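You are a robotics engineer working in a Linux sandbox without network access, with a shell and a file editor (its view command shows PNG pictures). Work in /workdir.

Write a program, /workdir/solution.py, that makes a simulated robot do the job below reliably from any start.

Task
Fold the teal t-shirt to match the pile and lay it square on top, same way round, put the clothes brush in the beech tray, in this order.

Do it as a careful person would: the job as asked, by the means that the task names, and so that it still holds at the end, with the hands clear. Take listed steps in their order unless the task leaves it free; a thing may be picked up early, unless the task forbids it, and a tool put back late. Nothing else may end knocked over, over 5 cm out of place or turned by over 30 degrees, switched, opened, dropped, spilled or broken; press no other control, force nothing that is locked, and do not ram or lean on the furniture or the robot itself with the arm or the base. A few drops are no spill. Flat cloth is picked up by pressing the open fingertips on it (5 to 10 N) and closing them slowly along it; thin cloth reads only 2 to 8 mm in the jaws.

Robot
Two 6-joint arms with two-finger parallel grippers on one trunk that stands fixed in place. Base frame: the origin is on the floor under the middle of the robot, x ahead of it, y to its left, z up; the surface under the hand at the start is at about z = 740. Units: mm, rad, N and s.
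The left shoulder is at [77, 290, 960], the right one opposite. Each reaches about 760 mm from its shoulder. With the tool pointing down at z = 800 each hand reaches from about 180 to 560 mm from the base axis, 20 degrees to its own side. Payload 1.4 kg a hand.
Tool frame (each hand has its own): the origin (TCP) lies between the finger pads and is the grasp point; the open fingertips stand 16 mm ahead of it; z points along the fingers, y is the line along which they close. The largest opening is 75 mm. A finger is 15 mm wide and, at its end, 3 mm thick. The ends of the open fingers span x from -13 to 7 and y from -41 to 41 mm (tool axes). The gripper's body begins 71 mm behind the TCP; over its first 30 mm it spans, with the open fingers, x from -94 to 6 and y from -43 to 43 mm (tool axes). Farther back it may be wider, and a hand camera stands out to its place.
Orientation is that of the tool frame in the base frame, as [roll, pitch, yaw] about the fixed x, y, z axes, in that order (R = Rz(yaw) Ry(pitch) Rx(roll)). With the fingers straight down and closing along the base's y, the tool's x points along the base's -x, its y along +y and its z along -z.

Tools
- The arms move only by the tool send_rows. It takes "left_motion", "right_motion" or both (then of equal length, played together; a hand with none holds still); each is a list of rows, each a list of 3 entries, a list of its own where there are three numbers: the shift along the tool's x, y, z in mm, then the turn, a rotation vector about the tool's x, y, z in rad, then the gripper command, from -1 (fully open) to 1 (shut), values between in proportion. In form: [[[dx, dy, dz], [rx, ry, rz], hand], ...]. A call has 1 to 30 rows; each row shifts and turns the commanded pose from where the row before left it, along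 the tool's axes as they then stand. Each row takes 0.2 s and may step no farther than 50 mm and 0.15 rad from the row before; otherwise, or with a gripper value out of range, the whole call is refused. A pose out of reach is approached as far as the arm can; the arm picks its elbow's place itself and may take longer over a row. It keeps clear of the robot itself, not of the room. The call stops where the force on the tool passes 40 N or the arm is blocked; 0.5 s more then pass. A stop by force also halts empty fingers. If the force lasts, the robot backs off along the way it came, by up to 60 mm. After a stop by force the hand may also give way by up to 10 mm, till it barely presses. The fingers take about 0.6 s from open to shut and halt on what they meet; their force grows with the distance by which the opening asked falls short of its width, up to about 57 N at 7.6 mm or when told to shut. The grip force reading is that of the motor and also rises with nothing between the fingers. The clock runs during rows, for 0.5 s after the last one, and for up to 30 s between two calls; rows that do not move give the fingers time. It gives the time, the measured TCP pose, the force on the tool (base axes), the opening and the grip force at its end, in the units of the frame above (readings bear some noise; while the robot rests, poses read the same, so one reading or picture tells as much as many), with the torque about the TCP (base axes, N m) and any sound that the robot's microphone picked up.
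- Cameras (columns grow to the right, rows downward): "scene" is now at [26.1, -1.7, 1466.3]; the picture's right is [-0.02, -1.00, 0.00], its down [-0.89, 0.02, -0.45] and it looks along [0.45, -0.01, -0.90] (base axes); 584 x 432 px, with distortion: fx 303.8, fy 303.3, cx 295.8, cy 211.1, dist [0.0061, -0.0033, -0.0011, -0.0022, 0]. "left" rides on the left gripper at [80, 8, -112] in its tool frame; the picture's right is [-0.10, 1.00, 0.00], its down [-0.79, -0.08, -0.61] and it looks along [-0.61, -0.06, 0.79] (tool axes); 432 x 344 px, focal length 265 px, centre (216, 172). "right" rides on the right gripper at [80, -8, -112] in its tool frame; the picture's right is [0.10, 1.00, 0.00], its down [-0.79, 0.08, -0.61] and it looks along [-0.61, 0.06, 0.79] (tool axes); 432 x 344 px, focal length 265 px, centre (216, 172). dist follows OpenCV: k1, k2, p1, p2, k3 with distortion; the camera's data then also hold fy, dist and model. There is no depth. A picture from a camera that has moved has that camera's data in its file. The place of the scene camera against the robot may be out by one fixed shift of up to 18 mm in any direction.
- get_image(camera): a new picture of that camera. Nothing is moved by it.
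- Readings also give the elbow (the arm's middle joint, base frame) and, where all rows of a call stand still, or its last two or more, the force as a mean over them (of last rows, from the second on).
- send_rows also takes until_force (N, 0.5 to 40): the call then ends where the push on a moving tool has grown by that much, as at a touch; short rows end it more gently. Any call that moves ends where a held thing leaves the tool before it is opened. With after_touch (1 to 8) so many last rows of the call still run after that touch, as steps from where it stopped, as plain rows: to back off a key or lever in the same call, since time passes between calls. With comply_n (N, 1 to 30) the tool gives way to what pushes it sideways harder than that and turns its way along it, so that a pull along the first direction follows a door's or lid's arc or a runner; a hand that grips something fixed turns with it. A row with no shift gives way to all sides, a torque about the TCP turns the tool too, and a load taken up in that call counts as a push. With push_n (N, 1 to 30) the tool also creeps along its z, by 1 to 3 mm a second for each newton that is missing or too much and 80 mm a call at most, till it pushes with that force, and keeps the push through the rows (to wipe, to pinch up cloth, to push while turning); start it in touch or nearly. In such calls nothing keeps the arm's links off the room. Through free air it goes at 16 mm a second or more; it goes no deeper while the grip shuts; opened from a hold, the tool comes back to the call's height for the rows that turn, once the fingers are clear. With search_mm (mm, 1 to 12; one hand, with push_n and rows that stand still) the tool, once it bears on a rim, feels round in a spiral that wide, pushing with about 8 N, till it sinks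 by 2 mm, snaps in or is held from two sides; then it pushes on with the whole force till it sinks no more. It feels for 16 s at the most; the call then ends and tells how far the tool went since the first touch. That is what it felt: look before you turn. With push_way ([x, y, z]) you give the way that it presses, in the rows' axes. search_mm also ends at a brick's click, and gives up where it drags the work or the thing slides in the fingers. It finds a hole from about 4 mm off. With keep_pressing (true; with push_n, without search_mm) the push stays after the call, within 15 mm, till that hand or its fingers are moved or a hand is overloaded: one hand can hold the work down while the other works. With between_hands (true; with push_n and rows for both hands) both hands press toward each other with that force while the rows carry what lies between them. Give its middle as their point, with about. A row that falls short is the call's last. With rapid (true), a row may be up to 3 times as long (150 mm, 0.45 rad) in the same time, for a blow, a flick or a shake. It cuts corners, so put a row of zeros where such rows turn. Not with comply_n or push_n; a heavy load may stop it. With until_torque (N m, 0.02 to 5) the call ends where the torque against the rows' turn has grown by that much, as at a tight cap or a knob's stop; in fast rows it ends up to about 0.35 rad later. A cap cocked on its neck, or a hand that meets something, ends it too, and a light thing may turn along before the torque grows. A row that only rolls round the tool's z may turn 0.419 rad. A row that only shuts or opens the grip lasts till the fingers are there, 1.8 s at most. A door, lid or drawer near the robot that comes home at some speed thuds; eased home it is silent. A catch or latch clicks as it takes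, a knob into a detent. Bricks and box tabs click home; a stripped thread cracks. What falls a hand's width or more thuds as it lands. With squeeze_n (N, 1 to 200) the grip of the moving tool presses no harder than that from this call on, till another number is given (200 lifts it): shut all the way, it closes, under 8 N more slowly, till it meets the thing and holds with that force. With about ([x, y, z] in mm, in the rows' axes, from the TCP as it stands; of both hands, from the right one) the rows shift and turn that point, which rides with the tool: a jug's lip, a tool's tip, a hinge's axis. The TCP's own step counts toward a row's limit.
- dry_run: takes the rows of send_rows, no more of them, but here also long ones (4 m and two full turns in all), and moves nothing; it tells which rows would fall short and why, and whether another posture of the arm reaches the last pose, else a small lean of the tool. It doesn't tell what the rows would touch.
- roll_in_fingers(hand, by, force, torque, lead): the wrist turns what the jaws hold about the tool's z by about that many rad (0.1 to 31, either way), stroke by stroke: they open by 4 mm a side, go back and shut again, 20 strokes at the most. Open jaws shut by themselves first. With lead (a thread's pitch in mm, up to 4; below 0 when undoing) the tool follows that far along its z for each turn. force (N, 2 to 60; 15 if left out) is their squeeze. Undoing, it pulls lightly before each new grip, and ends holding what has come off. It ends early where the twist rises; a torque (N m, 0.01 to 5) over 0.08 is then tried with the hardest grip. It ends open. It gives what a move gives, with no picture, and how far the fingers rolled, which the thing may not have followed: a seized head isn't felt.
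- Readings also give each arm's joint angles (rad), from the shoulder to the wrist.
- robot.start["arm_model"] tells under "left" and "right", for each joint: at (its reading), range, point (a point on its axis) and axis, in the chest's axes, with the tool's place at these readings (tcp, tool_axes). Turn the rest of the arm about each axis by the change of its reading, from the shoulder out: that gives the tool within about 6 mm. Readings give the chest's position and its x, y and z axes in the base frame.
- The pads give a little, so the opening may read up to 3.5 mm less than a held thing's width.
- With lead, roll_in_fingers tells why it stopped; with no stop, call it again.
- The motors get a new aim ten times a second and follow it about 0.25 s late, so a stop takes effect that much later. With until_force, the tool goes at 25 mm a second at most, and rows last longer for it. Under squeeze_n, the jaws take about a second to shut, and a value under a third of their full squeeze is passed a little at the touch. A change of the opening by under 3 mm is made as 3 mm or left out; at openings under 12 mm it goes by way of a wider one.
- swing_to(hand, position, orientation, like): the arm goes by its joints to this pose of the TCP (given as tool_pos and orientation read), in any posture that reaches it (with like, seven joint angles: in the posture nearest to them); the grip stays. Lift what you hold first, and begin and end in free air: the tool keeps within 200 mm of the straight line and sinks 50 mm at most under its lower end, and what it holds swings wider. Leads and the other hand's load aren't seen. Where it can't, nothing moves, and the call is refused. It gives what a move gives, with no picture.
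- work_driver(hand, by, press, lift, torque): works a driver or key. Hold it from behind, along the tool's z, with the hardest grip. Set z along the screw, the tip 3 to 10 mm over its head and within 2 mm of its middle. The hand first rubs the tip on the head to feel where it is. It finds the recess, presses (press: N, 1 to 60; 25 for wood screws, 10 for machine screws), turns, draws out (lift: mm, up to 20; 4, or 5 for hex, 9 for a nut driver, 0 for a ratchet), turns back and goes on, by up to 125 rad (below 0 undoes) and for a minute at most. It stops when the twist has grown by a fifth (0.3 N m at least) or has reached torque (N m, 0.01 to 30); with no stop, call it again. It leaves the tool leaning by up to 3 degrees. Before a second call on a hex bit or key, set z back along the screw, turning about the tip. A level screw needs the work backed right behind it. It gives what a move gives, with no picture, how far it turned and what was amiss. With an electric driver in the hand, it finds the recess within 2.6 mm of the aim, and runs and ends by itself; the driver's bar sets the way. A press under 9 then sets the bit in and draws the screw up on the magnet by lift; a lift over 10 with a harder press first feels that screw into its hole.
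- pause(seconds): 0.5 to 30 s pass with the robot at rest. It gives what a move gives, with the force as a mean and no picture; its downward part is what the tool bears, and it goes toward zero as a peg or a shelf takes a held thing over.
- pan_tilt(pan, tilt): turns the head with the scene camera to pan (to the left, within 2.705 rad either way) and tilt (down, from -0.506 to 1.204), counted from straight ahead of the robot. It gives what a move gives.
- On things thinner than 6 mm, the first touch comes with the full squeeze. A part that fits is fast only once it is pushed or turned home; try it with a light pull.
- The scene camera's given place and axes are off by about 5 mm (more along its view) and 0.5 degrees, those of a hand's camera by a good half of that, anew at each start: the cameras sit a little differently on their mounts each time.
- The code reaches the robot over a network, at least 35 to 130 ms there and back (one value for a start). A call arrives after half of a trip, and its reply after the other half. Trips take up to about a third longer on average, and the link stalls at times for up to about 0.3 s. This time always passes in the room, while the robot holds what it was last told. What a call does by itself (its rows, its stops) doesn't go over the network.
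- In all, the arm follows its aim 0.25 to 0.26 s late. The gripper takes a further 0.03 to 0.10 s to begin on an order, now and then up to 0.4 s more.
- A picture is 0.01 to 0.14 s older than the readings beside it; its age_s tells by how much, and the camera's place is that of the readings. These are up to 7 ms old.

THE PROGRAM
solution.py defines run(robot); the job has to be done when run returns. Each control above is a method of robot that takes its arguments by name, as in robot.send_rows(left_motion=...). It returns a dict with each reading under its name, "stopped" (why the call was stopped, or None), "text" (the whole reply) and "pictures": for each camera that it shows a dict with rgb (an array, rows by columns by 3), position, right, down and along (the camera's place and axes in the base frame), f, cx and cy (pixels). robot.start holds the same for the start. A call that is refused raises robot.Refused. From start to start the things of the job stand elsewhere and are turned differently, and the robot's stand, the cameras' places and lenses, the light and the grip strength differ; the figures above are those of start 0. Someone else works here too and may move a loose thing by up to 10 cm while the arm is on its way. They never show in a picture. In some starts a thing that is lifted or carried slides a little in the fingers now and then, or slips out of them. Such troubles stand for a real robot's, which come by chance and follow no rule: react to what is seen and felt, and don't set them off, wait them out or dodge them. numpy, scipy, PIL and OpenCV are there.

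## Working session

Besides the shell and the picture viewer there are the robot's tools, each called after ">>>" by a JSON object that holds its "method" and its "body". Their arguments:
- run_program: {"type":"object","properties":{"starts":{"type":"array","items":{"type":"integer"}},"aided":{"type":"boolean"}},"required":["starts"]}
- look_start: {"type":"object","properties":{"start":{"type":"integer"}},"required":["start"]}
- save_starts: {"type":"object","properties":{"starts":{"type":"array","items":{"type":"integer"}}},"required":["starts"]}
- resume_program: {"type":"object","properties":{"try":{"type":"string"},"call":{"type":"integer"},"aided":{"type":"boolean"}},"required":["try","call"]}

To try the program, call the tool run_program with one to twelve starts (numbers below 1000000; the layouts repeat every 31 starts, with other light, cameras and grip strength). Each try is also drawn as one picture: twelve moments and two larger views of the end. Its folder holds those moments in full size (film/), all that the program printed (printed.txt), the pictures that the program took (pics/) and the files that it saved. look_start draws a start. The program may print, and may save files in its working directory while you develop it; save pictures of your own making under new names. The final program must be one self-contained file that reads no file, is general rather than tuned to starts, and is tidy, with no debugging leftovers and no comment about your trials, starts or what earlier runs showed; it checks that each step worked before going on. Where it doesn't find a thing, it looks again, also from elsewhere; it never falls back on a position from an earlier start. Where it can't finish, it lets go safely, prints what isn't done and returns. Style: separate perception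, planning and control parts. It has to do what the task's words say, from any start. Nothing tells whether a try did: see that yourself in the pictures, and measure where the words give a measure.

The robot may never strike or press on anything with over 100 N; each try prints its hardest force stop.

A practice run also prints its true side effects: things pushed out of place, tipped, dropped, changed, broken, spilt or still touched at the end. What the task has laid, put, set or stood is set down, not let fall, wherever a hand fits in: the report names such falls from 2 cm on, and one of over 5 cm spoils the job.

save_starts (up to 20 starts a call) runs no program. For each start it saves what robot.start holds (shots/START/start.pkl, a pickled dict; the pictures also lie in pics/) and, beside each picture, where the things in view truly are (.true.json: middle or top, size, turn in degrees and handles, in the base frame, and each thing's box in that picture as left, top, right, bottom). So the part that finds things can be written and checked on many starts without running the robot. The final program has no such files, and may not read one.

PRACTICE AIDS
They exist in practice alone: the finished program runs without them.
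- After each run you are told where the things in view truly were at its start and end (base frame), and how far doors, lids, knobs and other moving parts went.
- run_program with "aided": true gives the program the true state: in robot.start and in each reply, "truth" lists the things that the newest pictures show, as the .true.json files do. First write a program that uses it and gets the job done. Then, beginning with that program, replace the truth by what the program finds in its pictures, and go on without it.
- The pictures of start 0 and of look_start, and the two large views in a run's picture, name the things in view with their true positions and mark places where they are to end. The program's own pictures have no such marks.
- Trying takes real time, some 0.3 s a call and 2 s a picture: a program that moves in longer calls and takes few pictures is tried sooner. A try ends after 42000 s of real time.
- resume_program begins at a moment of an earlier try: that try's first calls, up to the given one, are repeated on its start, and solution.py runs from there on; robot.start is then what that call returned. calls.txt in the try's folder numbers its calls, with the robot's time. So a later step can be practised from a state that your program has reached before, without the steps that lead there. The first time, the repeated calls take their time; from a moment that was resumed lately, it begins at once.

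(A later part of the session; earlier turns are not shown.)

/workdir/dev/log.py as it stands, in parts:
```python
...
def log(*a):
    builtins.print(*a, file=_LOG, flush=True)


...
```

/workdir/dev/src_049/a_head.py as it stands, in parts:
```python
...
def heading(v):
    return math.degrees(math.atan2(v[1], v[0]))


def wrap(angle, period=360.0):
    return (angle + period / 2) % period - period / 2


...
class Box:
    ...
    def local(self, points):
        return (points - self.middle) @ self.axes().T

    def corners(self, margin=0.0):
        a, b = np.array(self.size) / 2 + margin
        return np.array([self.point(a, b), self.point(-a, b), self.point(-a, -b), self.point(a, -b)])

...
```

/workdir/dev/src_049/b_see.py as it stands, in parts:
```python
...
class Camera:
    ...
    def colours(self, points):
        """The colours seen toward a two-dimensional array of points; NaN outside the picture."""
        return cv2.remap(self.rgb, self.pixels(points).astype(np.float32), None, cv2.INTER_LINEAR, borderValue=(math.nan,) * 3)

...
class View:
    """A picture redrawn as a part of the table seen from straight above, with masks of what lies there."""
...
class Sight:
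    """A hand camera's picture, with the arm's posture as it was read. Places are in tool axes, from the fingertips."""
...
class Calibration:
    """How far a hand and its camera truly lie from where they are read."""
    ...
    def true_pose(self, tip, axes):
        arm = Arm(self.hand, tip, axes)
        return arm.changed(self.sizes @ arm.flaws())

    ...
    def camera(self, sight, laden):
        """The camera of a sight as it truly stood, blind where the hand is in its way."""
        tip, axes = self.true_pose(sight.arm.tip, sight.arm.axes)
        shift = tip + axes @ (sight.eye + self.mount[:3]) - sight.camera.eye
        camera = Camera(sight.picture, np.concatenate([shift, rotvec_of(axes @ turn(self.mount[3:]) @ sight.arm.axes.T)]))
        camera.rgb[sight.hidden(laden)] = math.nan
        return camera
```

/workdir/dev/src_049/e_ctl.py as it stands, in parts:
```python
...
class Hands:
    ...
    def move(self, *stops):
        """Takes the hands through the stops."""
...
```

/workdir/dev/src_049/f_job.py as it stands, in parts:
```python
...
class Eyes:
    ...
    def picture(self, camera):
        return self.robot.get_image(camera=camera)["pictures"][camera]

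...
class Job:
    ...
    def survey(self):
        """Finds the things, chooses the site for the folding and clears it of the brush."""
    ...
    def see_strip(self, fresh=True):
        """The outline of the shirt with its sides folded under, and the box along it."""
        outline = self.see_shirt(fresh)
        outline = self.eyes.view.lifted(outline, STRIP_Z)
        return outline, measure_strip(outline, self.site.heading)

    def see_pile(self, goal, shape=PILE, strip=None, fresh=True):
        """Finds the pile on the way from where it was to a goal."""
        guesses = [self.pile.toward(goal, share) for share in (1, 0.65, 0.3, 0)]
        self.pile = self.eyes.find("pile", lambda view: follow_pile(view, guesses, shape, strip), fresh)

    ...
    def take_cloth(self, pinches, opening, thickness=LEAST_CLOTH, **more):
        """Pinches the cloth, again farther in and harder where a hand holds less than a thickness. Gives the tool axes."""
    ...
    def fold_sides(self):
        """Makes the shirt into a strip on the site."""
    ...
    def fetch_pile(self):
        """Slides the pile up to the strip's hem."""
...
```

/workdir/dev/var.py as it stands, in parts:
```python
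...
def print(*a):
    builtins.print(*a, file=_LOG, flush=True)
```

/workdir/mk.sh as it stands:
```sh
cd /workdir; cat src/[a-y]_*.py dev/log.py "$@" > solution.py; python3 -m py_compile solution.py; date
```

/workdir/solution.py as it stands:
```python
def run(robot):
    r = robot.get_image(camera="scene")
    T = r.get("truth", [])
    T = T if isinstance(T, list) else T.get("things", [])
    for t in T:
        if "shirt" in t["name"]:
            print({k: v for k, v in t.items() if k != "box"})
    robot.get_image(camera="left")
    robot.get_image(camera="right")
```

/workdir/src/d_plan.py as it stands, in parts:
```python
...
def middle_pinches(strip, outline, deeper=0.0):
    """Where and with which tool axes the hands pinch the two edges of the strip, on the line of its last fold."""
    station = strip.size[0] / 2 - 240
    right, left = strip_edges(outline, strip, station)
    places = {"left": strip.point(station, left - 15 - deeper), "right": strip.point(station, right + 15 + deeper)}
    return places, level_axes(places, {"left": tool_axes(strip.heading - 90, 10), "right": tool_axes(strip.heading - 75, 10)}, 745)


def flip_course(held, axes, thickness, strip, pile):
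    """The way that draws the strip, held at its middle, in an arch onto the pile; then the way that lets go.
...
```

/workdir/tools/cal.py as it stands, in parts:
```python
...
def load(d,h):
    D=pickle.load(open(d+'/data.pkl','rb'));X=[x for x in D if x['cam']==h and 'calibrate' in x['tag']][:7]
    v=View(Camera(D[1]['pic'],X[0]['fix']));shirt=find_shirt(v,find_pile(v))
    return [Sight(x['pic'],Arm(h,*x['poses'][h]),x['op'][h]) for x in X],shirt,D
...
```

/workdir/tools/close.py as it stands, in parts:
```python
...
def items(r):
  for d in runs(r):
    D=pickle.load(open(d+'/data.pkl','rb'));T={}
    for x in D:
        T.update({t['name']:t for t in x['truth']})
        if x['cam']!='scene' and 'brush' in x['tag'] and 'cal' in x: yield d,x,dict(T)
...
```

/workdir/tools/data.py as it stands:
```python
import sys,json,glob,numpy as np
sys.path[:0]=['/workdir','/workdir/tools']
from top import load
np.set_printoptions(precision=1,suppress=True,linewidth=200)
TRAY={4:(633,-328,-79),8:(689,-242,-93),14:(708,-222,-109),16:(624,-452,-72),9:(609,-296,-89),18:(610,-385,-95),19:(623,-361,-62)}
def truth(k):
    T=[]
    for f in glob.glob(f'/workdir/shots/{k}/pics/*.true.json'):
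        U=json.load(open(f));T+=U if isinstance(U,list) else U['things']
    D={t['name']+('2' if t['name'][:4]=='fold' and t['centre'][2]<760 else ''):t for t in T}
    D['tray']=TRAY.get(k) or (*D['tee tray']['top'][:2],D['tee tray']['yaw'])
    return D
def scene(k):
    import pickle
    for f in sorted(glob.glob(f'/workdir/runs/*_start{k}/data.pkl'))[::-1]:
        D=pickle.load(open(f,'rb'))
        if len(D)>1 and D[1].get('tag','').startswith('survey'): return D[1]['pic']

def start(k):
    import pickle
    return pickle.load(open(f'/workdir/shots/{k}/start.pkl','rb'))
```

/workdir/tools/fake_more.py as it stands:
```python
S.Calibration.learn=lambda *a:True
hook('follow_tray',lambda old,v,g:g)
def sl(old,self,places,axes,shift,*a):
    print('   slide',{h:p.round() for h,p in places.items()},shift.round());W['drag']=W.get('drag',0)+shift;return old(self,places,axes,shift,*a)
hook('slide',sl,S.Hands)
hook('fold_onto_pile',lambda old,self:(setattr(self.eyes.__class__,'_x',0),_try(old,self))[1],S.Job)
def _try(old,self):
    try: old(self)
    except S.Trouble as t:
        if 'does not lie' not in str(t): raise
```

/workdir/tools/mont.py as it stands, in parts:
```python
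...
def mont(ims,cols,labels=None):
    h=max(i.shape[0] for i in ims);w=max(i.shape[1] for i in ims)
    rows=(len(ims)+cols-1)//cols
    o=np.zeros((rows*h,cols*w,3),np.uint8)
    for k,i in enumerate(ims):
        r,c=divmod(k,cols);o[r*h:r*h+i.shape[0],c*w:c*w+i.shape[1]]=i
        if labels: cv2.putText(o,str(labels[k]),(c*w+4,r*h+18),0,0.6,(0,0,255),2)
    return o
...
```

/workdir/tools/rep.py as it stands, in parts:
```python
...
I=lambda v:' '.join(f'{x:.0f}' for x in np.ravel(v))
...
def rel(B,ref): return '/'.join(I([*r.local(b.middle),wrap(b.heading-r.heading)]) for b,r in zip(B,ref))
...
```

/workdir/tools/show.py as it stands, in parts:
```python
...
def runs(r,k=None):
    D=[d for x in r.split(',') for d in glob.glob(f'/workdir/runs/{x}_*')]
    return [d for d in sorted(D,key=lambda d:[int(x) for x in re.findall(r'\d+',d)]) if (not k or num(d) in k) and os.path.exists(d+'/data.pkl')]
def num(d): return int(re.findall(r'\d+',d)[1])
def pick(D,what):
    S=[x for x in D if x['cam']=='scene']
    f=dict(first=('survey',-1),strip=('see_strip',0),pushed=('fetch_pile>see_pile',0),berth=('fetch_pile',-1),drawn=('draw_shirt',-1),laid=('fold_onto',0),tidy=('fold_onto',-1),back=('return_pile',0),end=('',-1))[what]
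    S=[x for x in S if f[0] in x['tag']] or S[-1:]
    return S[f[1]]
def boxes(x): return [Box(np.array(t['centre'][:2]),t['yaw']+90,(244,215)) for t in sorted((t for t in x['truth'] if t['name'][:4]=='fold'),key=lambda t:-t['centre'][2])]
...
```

```bash
cd /workdir && sh mk.sh && python3 tools/pool3.py 047,048,049,053; cat > tools/pool4.py <<'E'
import pickle,numpy as np
R=[r for r in pickle.load(open('/workdir/dev/pool3.pkl','rb')) if (r['run'],r['k'])!=(48,11)]
V={k:np.array([r[k] for r in R],float) for k in R[0]}
V['tc']=(V['Lt']-V['Rt'])/2;V['fc']=(V['Lf']-V['Rf'])/2;V['dh']=V['hem']-V['hem0'];V['d']=np.clip(V['l']-V['r'],-2,2)
def reg(y,xs):
    X=np.column_stack([V[x]-V[x].mean() for x in xs]);b=np.linalg.lstsq(X,V[y]-V[y].mean(),rcond=None)[0];res=V[y]-V[y].mean()-X@b;se=np.sqrt(np.diag(np.linalg.inv(X.T@X))*res.var()*len(X)/(len(X)-len(xs)-1))
    print(y,'sd %.1f -> %.1f:'%(V[y].std(),res.std()),' '.join(f'{x} {a:.2f}±{s:.2f}' for x,a,s in zip(xs,b,se)))
if __name__=='__main__':
  print(len(R),' '.join(f'{k} {v.mean():.1f}±{v.std():.1f};' for k,v in list(V.items())[2:]))
  for y in('neck','tc','dh','cy'): print(y,' '.join(f'{k} {np.corrcoef(V[y],v)[0,1]:.2f}' for k,v in V.items() if abs(np.corrcoef(V[y],v)[0,1])>.25))
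  for y in('neck','tc','dh','cy'): reg(y,['psk','sk1','dz1','l','r','ns','mid1','midp'])
E
python3 tools/pool4.py
```

```text
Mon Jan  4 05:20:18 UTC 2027
41 neck -4.2±11.2; neck0 -1.0±12.5; hem -16.8±10.9; hem0 -14.7±9.9; slv -4.2±8.3; slv0 -0.6±11.1; hemsk 0.9±7.7; hov -3.3±2.4; psk -8.8±2.4; pdz -4.5±2.5; sk1 7.1±2.8; dz1 3.2±3.2; sk2 6.2±3.7; dz2 5.7±3.5; ske 3.7±3.5; mid1 -5.8±3.3; mid2 -5.3±2.4; mide -7.4±2.4; midp -7.9±2.1; l 4.4±1.3; r 3.6±0.9; Lt 104.3±11.2; Rt 109.6±11.7; Lf 100.0±6.2; Rf 89.8±7.9; fsk -2.9±11.5; tsk 1.3±10.3; cy 0.1±4.9; ns 3.1±4.1; sang -0.6±1.1; tc -2.6±9.2; fc 5.1±4.3; dh -2.1±9.8; d 0.7±1.1;
neck neck 1.00 hem 0.40 slv 0.65 psk 0.29 dz2 0.25 ske -0.30 Lt 0.63 Rt -0.66 Rf -0.25 fsk -0.53 tsk -0.55 cy 0.81 ns 0.55 tc 0.80 dh 0.46
tc neck 0.80 hem 0.47 slv 0.78 hemsk -0.29 psk 0.26 sk2 -0.32 ske -0.34 Lt 0.80 Rt -0.82 fsk -0.54 tsk -0.80 cy 0.85 tc 1.00 dh 0.55
dh neck 0.46 hem 0.55 hem0 -0.39 slv 0.54 hemsk -0.47 Lt 0.49 Rt -0.40 fsk -0.59 tsk -0.40 cy 0.74 tc 0.55 dh 1.00
cy neck 0.81 hem 0.48 slv 0.82 hemsk -0.38 Lt 0.70 Rt -0.67 fsk -0.48 tsk -0.53 cy 1.00 tc 0.85 fc 0.28 dh 0.74
neck sd 11.2 -> 8.9: psk 0.72±0.80 sk1 0.10±0.63 dz1 0.36±0.51 l -0.35±1.34 r -0.40±2.08 ns 1.44±0.45 mid1 -0.52±0.54 midp -1.05±0.81
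tc sd 9.2 -> 7.7: psk 1.44±0.69 sk1 -0.17±0.55 dz1 0.21±0.44 l -0.47±1.16 r 0.39±1.81 ns 0.29±0.39 mid1 -1.15±0.47 midp -1.46±0.70
dh sd 9.8 -> 9.3: psk 0.28±0.84 sk1 0.29±0.66 dz1 0.18±0.53 l -1.20±1.40 r 1.12±2.18 ns -0.16±0.47 mid1 -0.17±0.57 midp 0.79±0.85
cy sd 4.9 -> 4.6: psk 0.22±0.41 sk1 0.12±0.33 dz1 0.22±0.26 l -0.45±0.69 r 0.22±1.07 ns 0.20±0.23 mid1 -0.32±0.28 midp -0.46±0.42
```

```bash
cd /workdir && grep -h "NOTE plan_strip" runs/0{47,48,49,53}_*/log.txt | sort | uniq -c; grep "NOTE plan_strip" runs/053_*/log.txt | cut -c10-80; sed -n 90,130p dev/log.py; cat > dev/e33.py <<'E'


def _fold(self):
    shirt, strip = self.see_strip(fresh=False)
    axes = self.take_cloth(lambda deeper: middle_pinches(strip, shirt, deeper), WIDE_PINCH, BOTH_LAYERS, top=TABLE_Z + 4, clear=26)
    held, thickness = ({h: read(h) for h in HANDS} for read in (self.hands.tip, self.hands.opening))
    parts, off = flip_course(held, axes, thickness, strip, self.pile)
    self.hands.move(*parts[0])
    ahead = [self.pile.local((s.tips["left"] + s.tips["right"])[:2] / 2)[0] for s in parts[1]]
    done = 0
    for mark in (5, -20, -45, -75, -120):
        n = sum(a > mark for a in ahead)
        self.hands.move(*parts[1][done:n])
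        done = n
        log("   MARK", ahead[n - 1])
        for h in HANDS:
            self.eyes.picture(h)
    self.hands.move(*off)
    self.see_pile(self.pile, TOPPED_PILE)


_fold.__name__ = "fold_onto_pile"
_fold.__code__ = _fold.__code__.replace(co_name="fold_onto_pile")


def run(robot):
    job = Job(robot)
    job.survey()
    job.fold_sides()
    job.fetch_pile()
    _fold(job)
E
sh mk.sh dev/e33.py; OMP_NUM_THREADS=1 timeout 500 python3 tools/fake.py 0 | grep -E "Error|File|Stopped|== end|MARK"
```

```text
      2    NOTE plan_strip Box(np.array([419., 177]), 77.0, (460, 216))
      2    NOTE plan_strip Box(np.array([424., 177]), 77.0, (460, 216))
      1    NOTE plan_strip Box(np.array([429., 172]), 77.0, (460, 216))
      5    NOTE plan_strip Box(np.array([434., 167]), 77.0, (460, 216))
      1    NOTE plan_strip Box(np.array([434., 172]), 77.0, (460, 216))
     37    NOTE plan_strip Box(np.array([434., 177]), 77.0, (460, 216))
start218/log.txt:   NOTE plan_strip Box(np.array([434., 177]), 77.0, (4
start220/log.txt:   NOTE plan_strip Box(np.array([434., 177]), 77.0, (4
start221/log.txt:   NOTE plan_strip Box(np.array([434., 177]), 77.0, (4
start223/log.txt:   NOTE plan_strip Box(np.array([434., 177]), 77.0, (4
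start225/log.txt:   NOTE plan_strip Box(np.array([434., 177]), 77.0, (4
start227/log.txt:   NOTE plan_strip Box(np.array([419., 177]), 77.0, (4
start228/log.txt:   NOTE plan_strip Box(np.array([434., 177]), 77.0, (4
start229/log.txt:   NOTE plan_strip Box(np.array([434., 177]), 77.0, (4
start231/log.txt:   NOTE plan_strip Box(np.array([434., 177]), 77.0, (4
start233/log.txt:   NOTE plan_strip Box(np.array([434., 167]), 77.0, (4
start234/log.txt:   NOTE plan_strip Box(np.array([434., 177]), 77.0, (4
start236/log.txt:   NOTE plan_strip Box(np.array([434., 167]), 77.0, (4


def _eyes(self, *a, old=Eyes.__init__):
    old(self, *a)
    _EYES.append(self)


def _pinch(self, places, *a, old=Hands.pinch, **k):
    old(self, places, *a, **k)
    for h in places:
        log("   PINCH", h, places[h].round(), self.opening(h))
        _EYES[-1].picture(h)


Eyes.__init__, Hands.pinch = _eyes, _pinch
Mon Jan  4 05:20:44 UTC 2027
   MARK 8.831759099525316
   MARK -8.717124327486594
   MARK -40.896713806985524
   MARK -66.64842957595008
   MARK -106.99999999999999
== end 0 163.4 cpu 4
```

>>> {"method": "run_program", "body": {"starts": [218,221,223,236,233,227,225,11], "aided": true}}

```text
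start 218: the program ran to its end; ended at 199 s after 104 calls; force stops 0; side effects: tee pile was pushed out of place; picture: runs/055_start218/film.png
truly, at the start (base frame, mm): teal t-shirt middle [438.0, 56.0, 747.0], its own corners (two of the hem, then the upper outer ends) [[274.0, 217.0, 742.0], [256.0, -67.0, 742.0], [472.0, -183.0, 742.0], [550.0, 281.0, 742.0]], the middle of its top edge [627.0, 27.0, 746.0], 67% lying open; clothes brush middle [266.0, 273.0, 756.0], turned -1.0 degrees; tee tray top [575.0, -381.0, 745.0], turned -78.0 degrees; folded teal t-shirt middle [311.0, -351.0, 771.0], turned -85.0 degrees; folded teal t-shirt middle [312.0, -344.0, 750.0], turned -88.0 degrees; beech tray middle [575.0, -381.0, 752.0], turned -78.0 degrees
truly, at the end (base frame, mm): teal t-shirt middle [336.0, -191.0, 792.0], its own corners (two of the hem, then the upper outer ends) [[340.0, -92.0, 796.0], [443.0, -105.0, 789.0], [289.0, -160.0, 791.0], [404.0, -141.0, 794.0]], the middle of its top edge [360.0, -66.0, 784.0], 29% lying open; clothes brush middle [282.0, 533.0, 756.0], turned 169.0 degrees; tee tray top [575.0, -381.0, 745.0], turned -78.0 degrees; folded teal t-shirt middle [344.0, -177.0, 771.0], turned -12.0 degrees; folded teal t-shirt middle [344.0, -174.0, 750.0], turned -15.0 degrees; wheel knob middle [420.0, 530.0, 749.0], turned -90.0 degrees; yellow slider middle [422.0, 602.0, 757.0], turned -102.0 degrees; beech tray middle [575.0, -381.0, 752.0], turned -78.0 degrees

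start 221: the program ran to its end; ended at 190 s after 101 calls; force stops 0; side effects: tee pile was pushed out of place; picture: runs/055_start221/film.png
truly, at the start (base frame, mm): teal t-shirt middle [450.0, 96.0, 747.0], its own corners (two of the hem, then the upper outer ends) [[286.0, 257.0, 742.0], [268.0, -27.0, 742.0], [484.0, -143.0, 742.0], [562.0, 321.0, 742.0]], the middle of its top edge [639.0, 68.0, 746.0], 67% lying open; clothes brush middle [423.0, 406.0, 756.0], turned -74.0 degrees; tee tray top [633.0, -328.0, 745.0], turned -79.0 degrees; folded teal t-shirt middle [359.0, -341.0, 771.0], turned -90.0 degrees; folded teal t-shirt middle [356.0, -338.0, 750.0], turned -92.0 degrees; beech tray middle [633.0, -328.0, 752.0], turned -79.0 degrees
truly, at the end (base frame, mm): teal t-shirt middle [365.0, -180.0, 793.0], its own corners (two of the hem, then the upper outer ends) [[365.0, -74.0, 790.0], [469.0, -101.0, 788.0], [339.0, -122.0, 791.0], [425.0, -131.0, 793.0]], the middle of its top edge [392.0, -59.0, 781.0], 29% lying open; clothes brush middle [287.0, 540.0, 756.0], turned -11.0 degrees; tee tray top [633.0, -328.0, 745.0], turned -79.0 degrees; folded teal t-shirt middle [361.0, -175.0, 771.0], turned -10.0 degrees; folded teal t-shirt middle [366.0, -169.0, 750.0], turned -13.0 degrees

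start 223: the program ran to its end; ended at 190 s after 101 calls; force stops 0; side effects: tee pile was pushed out of place; picture: runs/055_start223/film.png
truly, at the start (base frame, mm): teal t-shirt middle [453.0, 49.0, 747.0], its own corners (two of the hem, then the upper outer ends) [[303.0, 223.0, 742.0], [261.0, -59.0, 742.0], [467.0, -193.0, 742.0], [583.0, 264.0, 742.0]], the middle of its top edge [639.0, 5.0, 746.0], 67% lying open; clothes brush middle [281.0, 395.0, 756.0], turned 95.0 degrees; tee tray top [619.0, -286.0, 745.0], turned -120.0 degrees; folded teal t-shirt middle [310.0, -354.0, 771.0], turned -92.0 degrees; folded teal t-shirt middle [307.0, -353.0, 750.0], turned -95.0 degrees; wheel knob middle [420.0, 530.0, 749.0], turned -90.0 degrees; beech tray middle [619.0, -286.0, 752.0], turned -120.0 degrees
truly, at the end (base frame, mm): teal t-shirt middle [325.0, -191.0, 794.0], its own corners (two of the hem, then the upper outer ends) [[330.0, -87.0, 791.0], [378.0, -100.0, 793.0], [273.0, -137.0, 791.0], [389.0, -151.0, 796.0]], the middle of its top edge [347.0, -72.0, 783.0], 27% lying open; clothes brush middle [289.0, 531.0, 756.0], turned 171.0 degrees; tee tray top [619.0, -286.0, 745.0], turned -120.0 degrees; folded teal t-shirt middle [341.0, -180.0, 771.0], turned -15.0 degrees; folded teal t-shirt middle [339.0, -172.0, 750.0], turned -18.0 degrees; wheel knob middle [420.0, 530.0, 749.0], turned -90.0 degrees; yellow slider middle [422.0, 602.0, 757.0], turned -102.0 degrees

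start 236: the program ran to its end; ended at 207 s after 108 calls; force stops 0; side effects: tee pile was pushed out of place; picture: runs/055_start236/film.png
truly, at the start (base frame, mm): teal t-shirt middle [464.0, -69.0, 747.0], its own corners (two of the hem, then the upper outer ends) [[301.0, 93.0, 742.0], [281.0, -191.0, 742.0], [496.0, -308.0, 742.0], [577.0, 156.0, 742.0]], the middle of its top edge [653.0, -99.0, 746.0], 66% lying open; clothes brush middle [366.0, 276.0, 756.0], turned -103.0 degrees; folded teal t-shirt middle [362.0, -476.0, 771.0], turned -91.0 degrees; folded teal t-shirt middle [359.0, -474.0, 750.0], turned -94.0 degrees; wheel knob middle [470.0, 430.0, 749.0], turned -90.0 degrees
truly, at the end (base frame, mm): teal t-shirt middle [342.0, -199.0, 793.0], its own corners (two of the hem, then the upper outer ends) [[336.0, -96.0, 793.0], [406.0, -110.0, 791.0], [336.0, -142.0, 787.0], [397.0, -155.0, 796.0]], the middle of its top edge [360.0, -77.0, 783.0], 30% lying open; clothes brush middle [287.0, 539.0, 756.0], turned -10.0 degrees; tee tray top [623.0, -362.0, 745.0], turned -62.0 degrees; folded teal t-shirt middle [348.0, -186.0, 771.0], turned -13.0 degrees; folded teal t-shirt middle [348.0, -177.0, 750.0], turned -16.0 degrees; wheel knob middle [470.0, 430.0, 749.0], turned -90.0 degrees; yellow slider middle [472.0, 502.0, 757.0], turned -102.0 degrees

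start 233: the program ran to its end; ended at 209 s after 111 calls; force stops 0; side effects: tee pile was pushed out of place; tee pile was pushed out of place; picture: runs/055_start233/film.png
truly, at the start (base frame, mm): teal t-shirt middle [509.0, -53.0, 747.0], its own corners (two of the hem, then the upper outer ends) [[351.0, 114.0, 742.0], [322.0, -169.0, 742.0], [534.0, -293.0, 742.0], [629.0, 168.0, 742.0]], the middle of its top edge [697.0, -88.0, 746.0], 67% lying open; clothes brush middle [460.0, 302.0, 756.0], turned -80.0 degrees; tee tray top [624.0, -452.0, 745.0], turned -72.0 degrees; folded teal t-shirt middle [357.0, -476.0, 771.0], turned -87.0 degrees; folded teal t-shirt middle [356.0, -471.0, 750.0], turned -89.0 degrees; wheel knob middle [470.0, 430.0, 749.0], turned -90.0 degrees
truly, at the end (base frame, mm): teal t-shirt middle [358.0, -188.0, 792.0], its own corners (two of the hem, then the upper outer ends) [[360.0, -79.0, 772.0], [426.0, -96.0, 766.0], [335.0, -126.0, 791.0], [421.0, -155.0, 797.0]], the middle of its top edge [397.0, -83.0, 766.0], 27% lying open; clothes brush middle [292.0, 539.0, 756.0], turned -12.0 degrees; tee tray top [624.0, -452.0, 745.0], turned -72.0 degrees; folded teal t-shirt middle [332.0, -220.0, 771.0], turned -22.0 degrees; wheel knob middle [470.0, 430.0, 749.0], turned -90.0 degrees; folded teal t-shirt middle [350.0, -174.0, 750.0], turned -16.0 degrees; yellow slider middle [472.0, 502.0, 757.0], turned -102.0 degrees; stop peg middle [545.0, 530.0, 755.0], turned -90.0 degrees; red slider middle [472.0, 585.0, 757.0], turned -82.0 degrees

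start 227: the program ran to its end; ended at 191 s after 100 calls; force stops 0; side effects: tee pile was pushed out of place; picture: runs/055_start227/film.png
truly, at the start (base frame, mm): teal t-shirt middle [380.0, 161.0, 747.0], its own corners (two of the hem, then the upper outer ends) [[215.0, 321.0, 742.0], [199.0, 37.0, 742.0], [416.0, -78.0, 742.0], [490.0, 387.0, 742.0]], the middle of its top edge [570.0, 134.0, 746.0], 66% lying open; clothes brush middle [310.0, 463.0, 756.0], turned -21.0 degrees; tee tray top [531.0, -172.0, 745.0], turned -100.0 degrees; folded teal t-shirt middle [312.0, -294.0, 771.0], turned -88.0 degrees; folded teal t-shirt middle [309.0, -290.0, 750.0], turned -91.0 degrees; wheel knob middle [420.0, 630.0, 749.0], turned -90.0 degrees; beech tray middle [531.0, -172.0, 752.0], turned -100.0 degrees; yellow slider middle [422.0, 702.0, 757.0], turned -102.0 degrees; red slider middle [422.0, 785.0, 757.0], turned -82.0 degrees; stop peg middle [495.0, 730.0, 755.0], turned -90.0 degrees
truly, at the end (base frame, mm): teal t-shirt middle [331.0, -183.0, 793.0], its own corners (two of the hem, then the upper outer ends) [[333.0, -65.0, 783.0], [411.0, -89.0, 787.0], [296.0, -125.0, 791.0], [397.0, -160.0, 796.0]], the middle of its top edge [364.0, -67.0, 783.0], 27% lying open; clothes brush middle [285.0, 535.0, 756.0], turned -10.0 degrees; tee tray top [531.0, -172.0, 745.0], turned -100.0 degrees; folded teal t-shirt middle [341.0, -170.0, 771.0], turned -16.0 degrees; folded teal t-shirt middle [337.0, -164.0, 750.0], turned -20.0 degrees; beech tray middle [531.0, -172.0, 752.0], turned -100.0 degrees

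start 225: the program ran to its end; ended at 193 s after 100 calls; force stops 0; side effects: tee pile was pushed out of place; picture: runs/055_start225/film.png
truly, at the start (base frame, mm): teal t-shirt middle [499.0, 105.0, 747.0], its own corners (two of the hem, then the upper outer ends) [[317.0, 245.0, 742.0], [334.0, -39.0, 742.0], [563.0, -128.0, 742.0], [583.0, 343.0, 742.0]], the middle of its top edge [691.0, 101.0, 746.0], 66% lying open; clothes brush middle [487.0, 445.0, 756.0], turned -88.0 degrees; folded teal t-shirt middle [357.0, -293.0, 771.0], turned -91.0 degrees; folded teal t-shirt middle [354.0, -291.0, 750.0], turned -94.0 degrees; wheel knob middle [470.0, 580.0, 749.0], turned -90.0 degrees; yellow slider middle [472.0, 652.0, 757.0], turned -102.0 degrees; red slider middle [472.0, 735.0, 757.0], turned -82.0 degrees; stop peg middle [545.0, 680.0, 755.0], turned -90.0 degrees
truly, at the end (base frame, mm): teal t-shirt middle [356.0, -188.0, 793.0], its own corners (two of the hem, then the upper outer ends) [[338.0, -75.0, 791.0], [419.0, -92.0, 791.0], [322.0, -140.0, 791.0], [417.0, -147.0, 795.0]], the middle of its top edge [392.0, -69.0, 785.0], 29% lying open; clothes brush middle [286.0, 537.0, 756.0], turned -8.0 degrees; tee tray top [689.0, -242.0, 745.0], turned -93.0 degrees; folded teal t-shirt middle [356.0, -174.0, 771.0], turned -13.0 degrees; folded teal t-shirt middle [355.0, -168.0, 750.0], turned -16.0 degrees

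start 11: the program ran to its end; ended at 203 s after 104 calls; force stops 0; side effects: tee pile was pushed out of place; picture: runs/055_start11/film.png
truly, at the start (base frame, mm): teal t-shirt middle [516.0, 96.0, 747.0], its own corners (two of the hem, then the upper outer ends) [[355.0, 260.0, 742.0], [332.0, -24.0, 742.0], [546.0, -144.0, 742.0], [632.0, 320.0, 742.0]], the middle of its top edge [705.0, 65.0, 746.0], 67% lying open; clothes brush middle [431.0, 441.0, 756.0], turned -138.0 degrees; tee tray top [664.0, -284.0, 745.0], turned -102.0 degrees; folded teal t-shirt middle [411.0, -302.0, 771.0], turned -91.0 degrees; folded teal t-shirt middle [408.0, -300.0, 750.0], turned -93.0 degrees
truly, at the end (base frame, mm): teal t-shirt middle [358.0, -188.0, 791.0], its own corners (two of the hem, then the upper outer ends) [[335.0, -72.0, 789.0], [450.0, -110.0, 791.0], [377.0, -121.0, 787.0], [401.0, -138.0, 792.0]], the middle of its top edge [382.0, -65.0, 783.0], 32% lying open; clothes brush middle [297.0, 531.0, 756.0], turned -10.0 degrees; tee tray top [664.0, -284.0, 745.0], turned -102.0 degrees; folded teal t-shirt middle [357.0, -173.0, 750.0], turned -16.0 degrees
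```

```bash
cd /workdir; cat > tools/arch.py <<'E'
import sys;sys.path.insert(0,'/workdir/tools')
from rep import *
import solution
solution.log=lambda *a:None
def closeview(x,place):
    h=x['cam'];c=Calibration(h);c.mount,c.sizes=x['cal'][h]
    s=Sight(x['pic'],Arm(h,*x['poses'][h]),x['op'][h]);cam=c.camera(s,False)
    return cam,View(cam,place-190,place+190)
def tips(x):
    out={}
    for h in HANDS:
        c=Calibration(h);c.mount,c.sizes=x['cal'][h];out[h]=c.true_pose(*x['poses'][h])[0]
    return out
if __name__=='__main__':
  ims=[];lab=[]
  for d in runs(sys.argv[1]):
    D=pickle.load(open(d+'/data.pkl','rb'));B=boxes(pick(D,'berth'))
    S=[x for x in D if x['tag']=='fold_onto_pile' and x['cam']==sys.argv[2]]
    print(num(d),[ (round(B[0].local(tips(x)['left'][:2])[0]),rel(boxes(x)[:1],B),I(B[0].local(np.array(shirt(x)['neck'][:2])))) for x in S])
    if num(d) not in(233,223,227,11): continue
    for x in S:
        cam,v=closeview(x,B[0].middle);s=.75
        A,L=np.meshgrid(np.arange(100,-220,-1/s),np.arange(170,-170,-1/s),indexing='ij')
        P=B[0].middle+np.stack([A,L],-1)@B[0].axes()
        im=(255*(np.nan_to_num(cam.colours(np.dstack([P,A*0+778])))[:,:,::-1]/255)**.7).astype('u1').copy()
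        for b in boxes(x)[:1]: cv2.polylines(im,[np.round(((100,170)-B[0].local(b.corners()))*s)[:,::-1].astype('i4')],True,(0,0,255))
        ims.append(im);lab.append(num(d))
  cv2.imwrite('/workdir/v/a.png',mont(ims,5,lab))
E
python3 tools/arch.py 055 left
```

```text
11 [(22, '0 0 0', '157 -6'), (4, '0 0 0', '143 -7'), (-31, '-1 1 -1', '130 -8'), (-55, '-1 1 -1', '128 -10'), (-99, '-2 1 -1', '114 -1')]
218 [(20, '0 0 0', '167 -11'), (0, '0 0 0', '153 -11'), (-35, '0 0 0', '137 -14'), (-64, '0 0 0', '124 -12'), (-105, '0 0 0', '111 7')]
221 [(20, '0 0 0', '166 -9'), (3, '0 0 0', '150 -9'), (-35, '0 0 0', '137 -8'), (-62, '0 0 0', '132 -9'), (-102, '0 0 0', '120 -10')]
223 [(19, '0 0 0', '168 -3'), (0, '0 0 0', '149 -5'), (-33, '-1 -0 0', '137 -6'), (-63, '-1 -0 0', '126 -3'), (-104, '-1 -0 0', '105 22')]
225 [(19, '0 0 0', '154 -21'), (2, '0 0 0', '145 -23'), (-32, '0 0 0', '143 -23'), (-62, '0 0 0', '126 -22'), (-103, '0 0 0', '110 -11')]
227 [(17, '0 0 0', '160 -8'), (0, '0 0 0', '149 -8'), (-33, '0 0 0', '136 -9'), (-65, '0 0 0', '123 -13'), (-106, '0 0 0', '105 6')]
233 [(19, '-21 4 -6', '155 -32'), (2, '-34 7 -8', '141 -33'), (-35, '-43 10 -10', '134 -34'), (-60, '-43 10 -10', '124 -30'), (-98, '-44 10 -10', '103 -25')]
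236 [(24, '0 0 0', '161 3'), (7, '0 0 0', '147 0'), (-30, '0 0 0', '135 -1'), (-56, '0 0 0', '129 0'), (-98, '0 0 0', '109 14')]
```

View /workdir/v/a.png

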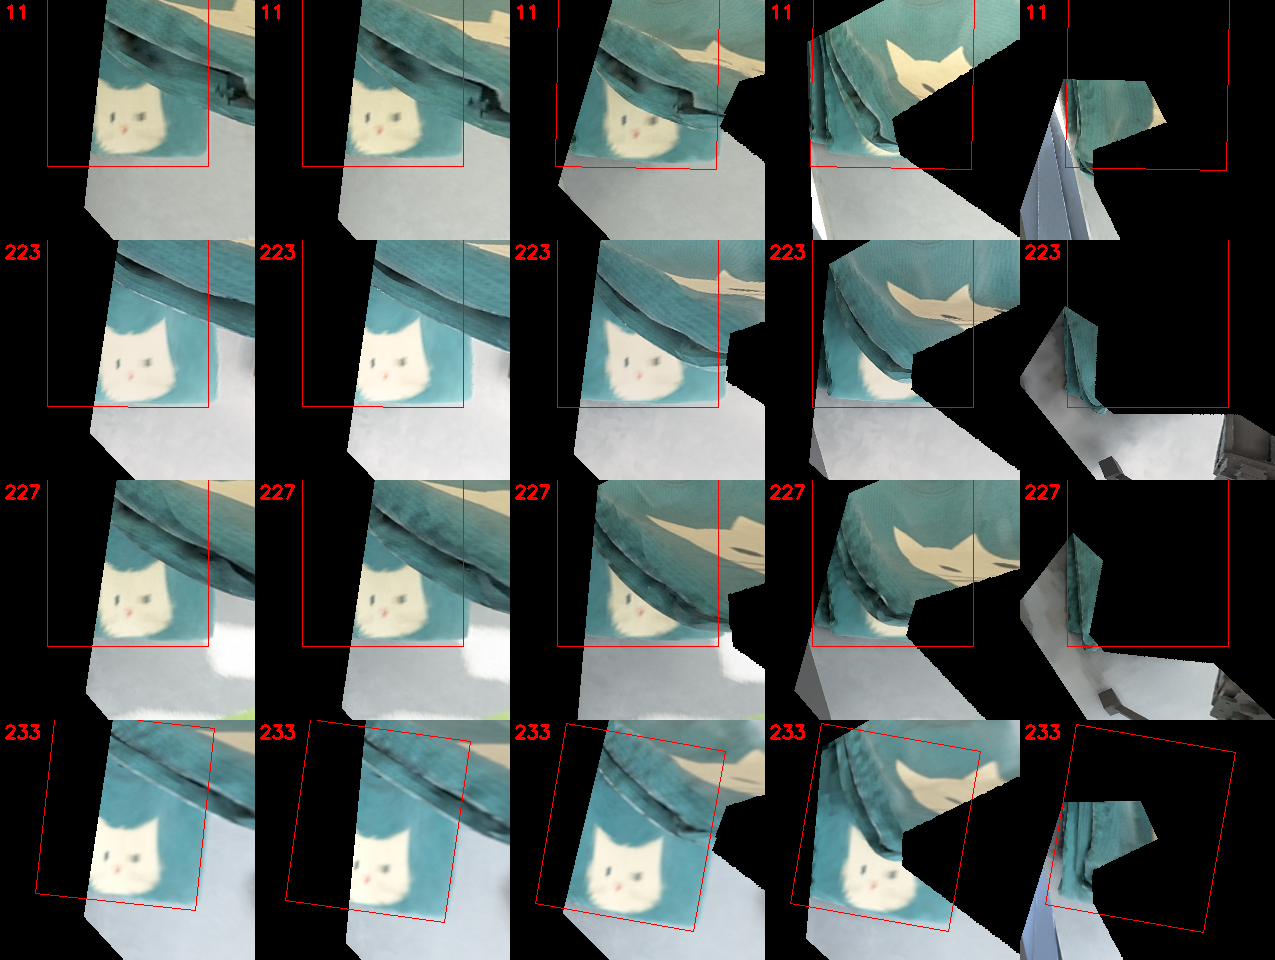

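```bash
cd /workdir && cat > tools/arch2.py <<'E'
import sys;sys.path.insert(0,'/workdir/tools')
from arch import *
for d in runs(sys.argv[1]):
    D=pickle.load(open(d+'/data.pkl','rb'));B=boxes(pick(D,'berth'))[0]
    S=[x for x in D if x['tag'].startswith('fold_onto_pile') and x['cam']=='left']
    print(num(d))
    for x in [S[-6]]+S[-5::2]+S[-2:-1]:
        s=''
        for h in HANDS:
            c=Calibration(h);c.mount,c.sizes=x['cal'][h];p,R=c.true_pose(*x['poses'][h])
            s+=f" {h[0]} {I(B.local(p[:2]))} {p[2]:.0f} z {I(100*B.axes()@R[:2,2])} yaw {wrap(heading(R[:2,1])-B.heading):.0f} |"
        t=shirt(x);o=B.local(np.array(t['own_corners'])[:,:2])
        print('  ',s,'neck',I(B.local(np.array(t['neck'][:2]))),'hem',I(o[:2]),'slv',I(o[2:,1]),'c',I(B.local(np.array(t['centre'][:2]))[1]))
E
python3 tools/arch2.py 055
```

```text
11
    l 374 75 748 z -5 -63 yaw -4 | r 383 -94 750 z 33 -65 yaw 25 | neck 594 7 hem 152 37 151 -62 slv 43 -64 c -1
    l 22 78 918 z -14 -64 yaw -5 | r 15 -93 919 z 32 -60 yaw 24 | neck 157 -6 hem 138 39 133 -74 slv -7 -38 c -4
    l -31 78 898 z 5 -58 yaw -4 | r -37 -91 893 z 26 -46 yaw 25 | neck 130 -8 hem 126 34 106 -80 slv -11 -40 c -5
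    l -99 74 804 z -67 -0 yaw -29 | r -102 -92 801 z 36 -61 yaw 25 | neck 114 -1 hem 97 43 85 -77 slv -8 -35 c -3
    l -55 75 861 z -25 -38 yaw -0 | r -65 -92 865 z 51 -53 yaw 28 | neck 128 -10 hem 119 33 99 -82 slv -12 -41 c -7
218
    l 375 62 745 z -4 -63 yaw -4 | r 388 -102 757 z 36 -65 yaw 26 | neck 599 -7 hem 166 4 159 -88 slv 47 -73 c -12
    l 20 72 918 z -8 -66 yaw -4 | r 13 -91 917 z 33 -58 yaw 26 | neck 167 -11 hem 142 6 125 -85 slv 50 -65 c -2
    l -35 74 895 z 3 -58 yaw -2 | r -37 -90 892 z 23 -48 yaw 27 | neck 137 -14 hem 118 1 115 -93 slv 49 -67 c -4
    l -105 67 802 z -30 -5 yaw 47 | r -107 -91 799 z 75 -59 yaw 39 | neck 111 7 hem 82 22 91 -82 slv 57 -52 c 3
    l -64 71 867 z -9 -43 yaw -0 | r -66 -89 864 z 24 -35 yaw 29 | neck 124 -12 hem 103 3 100 -92 slv 49 -65 c -3
221
    l 369 61 745 z -8 -66 yaw -6 | r 375 -101 750 z 38 -58 yaw 30 | neck 595 -18 hem 151 18 144 -82 slv 37 -81 c -16
    l 20 73 919 z -19 -67 yaw -4 | r 14 -89 919 z 35 -56 yaw 25 | neck 166 -9 hem 137 12 126 -89 slv 32 -58 c -5
    l -35 73 897 z 2 -58 yaw 1 | r -36 -87 892 z 25 -41 yaw 27 | neck 137 -8 hem 123 10 114 -94 slv 30 -57 c -5
    l -102 75 803 z -62 -3 yaw -28 | r -102 -88 802 z 46 -60 yaw 28 | neck 120 -10 hem 100 15 91 -94 slv 31 -56 c -5
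    l -62 71 866 z -11 -42 yaw 1 | r -63 -87 865 z 25 -30 yaw 28 | neck 132 -9 hem 110 10 100 -94 slv 31 -57 c -5
223
    l 373 72 743 z -4 -68 yaw -3 | r 379 -79 750 z 37 -55 yaw 31 | neck 597 13 hem 158 20 151 -27 slv 90 -57 c 9
    l 19 72 917 z -6 -69 yaw -3 | r 15 -79 918 z 32 -54 yaw 28 | neck 168 -3 hem 142 12 140 -33 slv 62 -57 c 2
    l -33 70 896 z -6 -58 yaw -2 | r -36 -79 891 z 26 -37 yaw 29 | neck 137 -6 hem 131 10 123 -35 slv 62 -56 c 2
    l -104 61 806 z -42 -8 yaw 48 | r -104 -79 798 z 79 -54 yaw 44 | neck 105 22 hem 86 34 86 -14 slv 77 -40 c 11
    l -63 67 868 z -6 -44 yaw -1 | r -64 -80 863 z 26 -25 yaw 32 | neck 126 -3 hem 113 11 106 -35 slv 62 -56 c 1
225
    l 368 82 747 z -6 -63 yaw -6 | r 378 -81 753 z 37 -59 yaw 28 | neck 591 11 hem 152 34 153 -46 slv 70 -47 c 5
    l 19 77 918 z -20 -63 yaw -7 | r 10 -83 917 z 35 -56 yaw 26 | neck 154 -21 hem 138 28 143 -49 slv 37 -59 c -5
    l -32 77 895 z -16 -55 yaw -6 | r -41 -84 891 z 42 -46 yaw 28 | neck 143 -23 hem 131 26 129 -51 slv 35 -60 c -5
    l -103 70 807 z -63 -6 yaw -35 | r -105 -87 802 z 33 -38 yaw 31 | neck 110 -11 hem 92 40 93 -43 slv 41 -52 c -3
    l -62 73 870 z -10 -42 yaw -5 | r -67 -86 865 z 31 -31 yaw 28 | neck 126 -22 hem 111 29 105 -52 slv 36 -58 c -5
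227
    l 372 86 748 z -5 -66 yaw -5 | r 386 -67 750 z 38 -59 yaw 31 | neck 596 37 hem 147 35 155 -35 slv 98 -41 c 20
    l 17 74 919 z -15 -66 yaw -6 | r 16 -73 918 z 36 -57 yaw 28 | neck 160 -8 hem 129 32 140 -45 slv 51 -56 c 2
    l -33 71 897 z -21 -55 yaw -6 | r -36 -74 895 z 49 -52 yaw 30 | neck 136 -9 hem 129 28 125 -49 slv 49 -60 c 1
    l -106 66 802 z -34 3 yaw 41 | r -103 -76 799 z 77 -56 yaw 41 | neck 105 6 hem 99 37 97 -45 slv 56 -51 c 5
    l -65 68 869 z -5 -42 yaw -9 | r -64 -75 865 z 37 -27 yaw 34 | neck 123 -13 hem 117 25 108 -54 slv 48 -61 c -0
233
    l 371 70 744 z -3 -61 yaw -3 | r 377 -91 752 z 31 -61 yaw 26 | neck 589 -12 hem 149 14 146 -48 slv 56 -72 c -8
    l 19 76 918 z -10 -65 yaw -4 | r 12 -82 917 z 32 -54 yaw 26 | neck 155 -32 hem 141 5 131 -56 slv 23 -69 c -12
    l -35 75 896 z 3 -57 yaw -3 | r -38 -81 892 z 23 -43 yaw 27 | neck 134 -34 hem 128 3 124 -63 slv 21 -69 c -13
    l -98 72 804 z -63 4 yaw -24 | r -105 -79 800 z 40 -46 yaw 28 | neck 103 -25 hem 100 12 97 -56 slv 26 -64 c -9
    l -60 72 864 z -8 -42 yaw -1 | r -64 -81 863 z 24 -32 yaw 27 | neck 124 -30 hem 117 7 116 -60 slv 23 -67 c -11
236
    l 377 76 746 z -4 -60 yaw -3 | r 387 -94 752 z 37 -60 yaw 29 | neck 599 6 hem 155 23 156 -42 slv 52 -61 c -2
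    l 24 80 919 z -9 -63 yaw -4 | r 15 -89 917 z 31 -57 yaw 24 | neck 161 3 hem 143 20 142 -44 slv 18 -48 c -0
    l -30 80 897 z -1 -59 yaw -4 | r -38 -89 891 z 27 -48 yaw 25 | neck 135 -1 hem 119 15 108 -47 slv 16 -50 c -0
    l -98 73 805 z -48 -5 yaw 47 | r -104 -88 798 z 71 -59 yaw 33 | neck 109 14 hem 84 32 87 -39 slv 22 -41 c 3
    l -56 77 871 z -8 -44 yaw -1 | r -64 -88 864 z 21 -36 yaw 28 | neck 129 0 hem 108 17 99 -47 slv 16 -49 c -1
```

```bash
cd /workdir && python3 - <<'E'
import cv2,numpy as np,glob
a=[cv2.imread(f'runs/054_start221/film/{n}.png') for n in('10_167s','11_174s')]
print(a[0].shape)
a=[(255*(x[70:290,220:500]/255)**.7).astype('u1') for x in a]
cv2.imwrite('v/a.png',cv2.resize(np.hstack(a),None,fx=2.4,fy=2.4,interpolation=cv2.INTER_CUBIC))
E
grep PINCH runs/055_*/log.txt | awk '{printf "%s %s %s; ", substr($1,15,3),$3,$NF} END{print ""}'
```

```text
(400, 640, 3)
11/ right 3.0; 11/ left 2.7; 11/ left 3.9; 11/ right 3.3; 218 right 5.2; 218 left 2.9; 218 left 4.7; 218 right 5.2; 221 right 3.1; 221 left 2.4; 221 left 4.5; 221 right 4.5; 223 right 4.4; 223 left 2.4; 223 left 4.0; 223 right 4.0; 225 right 3.0; 225 left 2.9; 225 left 4.6; 225 right 3.2; 227 right 4.6; 227 left 2.9; 227 left 4.4; 227 right 4.2; 233 right 5.1; 233 left 2.7; 233 left 3.4; 233 right 3.0; 236 right 4.0; 236 left 2.6; 236 left 4.0; 236 right 3.6; 
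```

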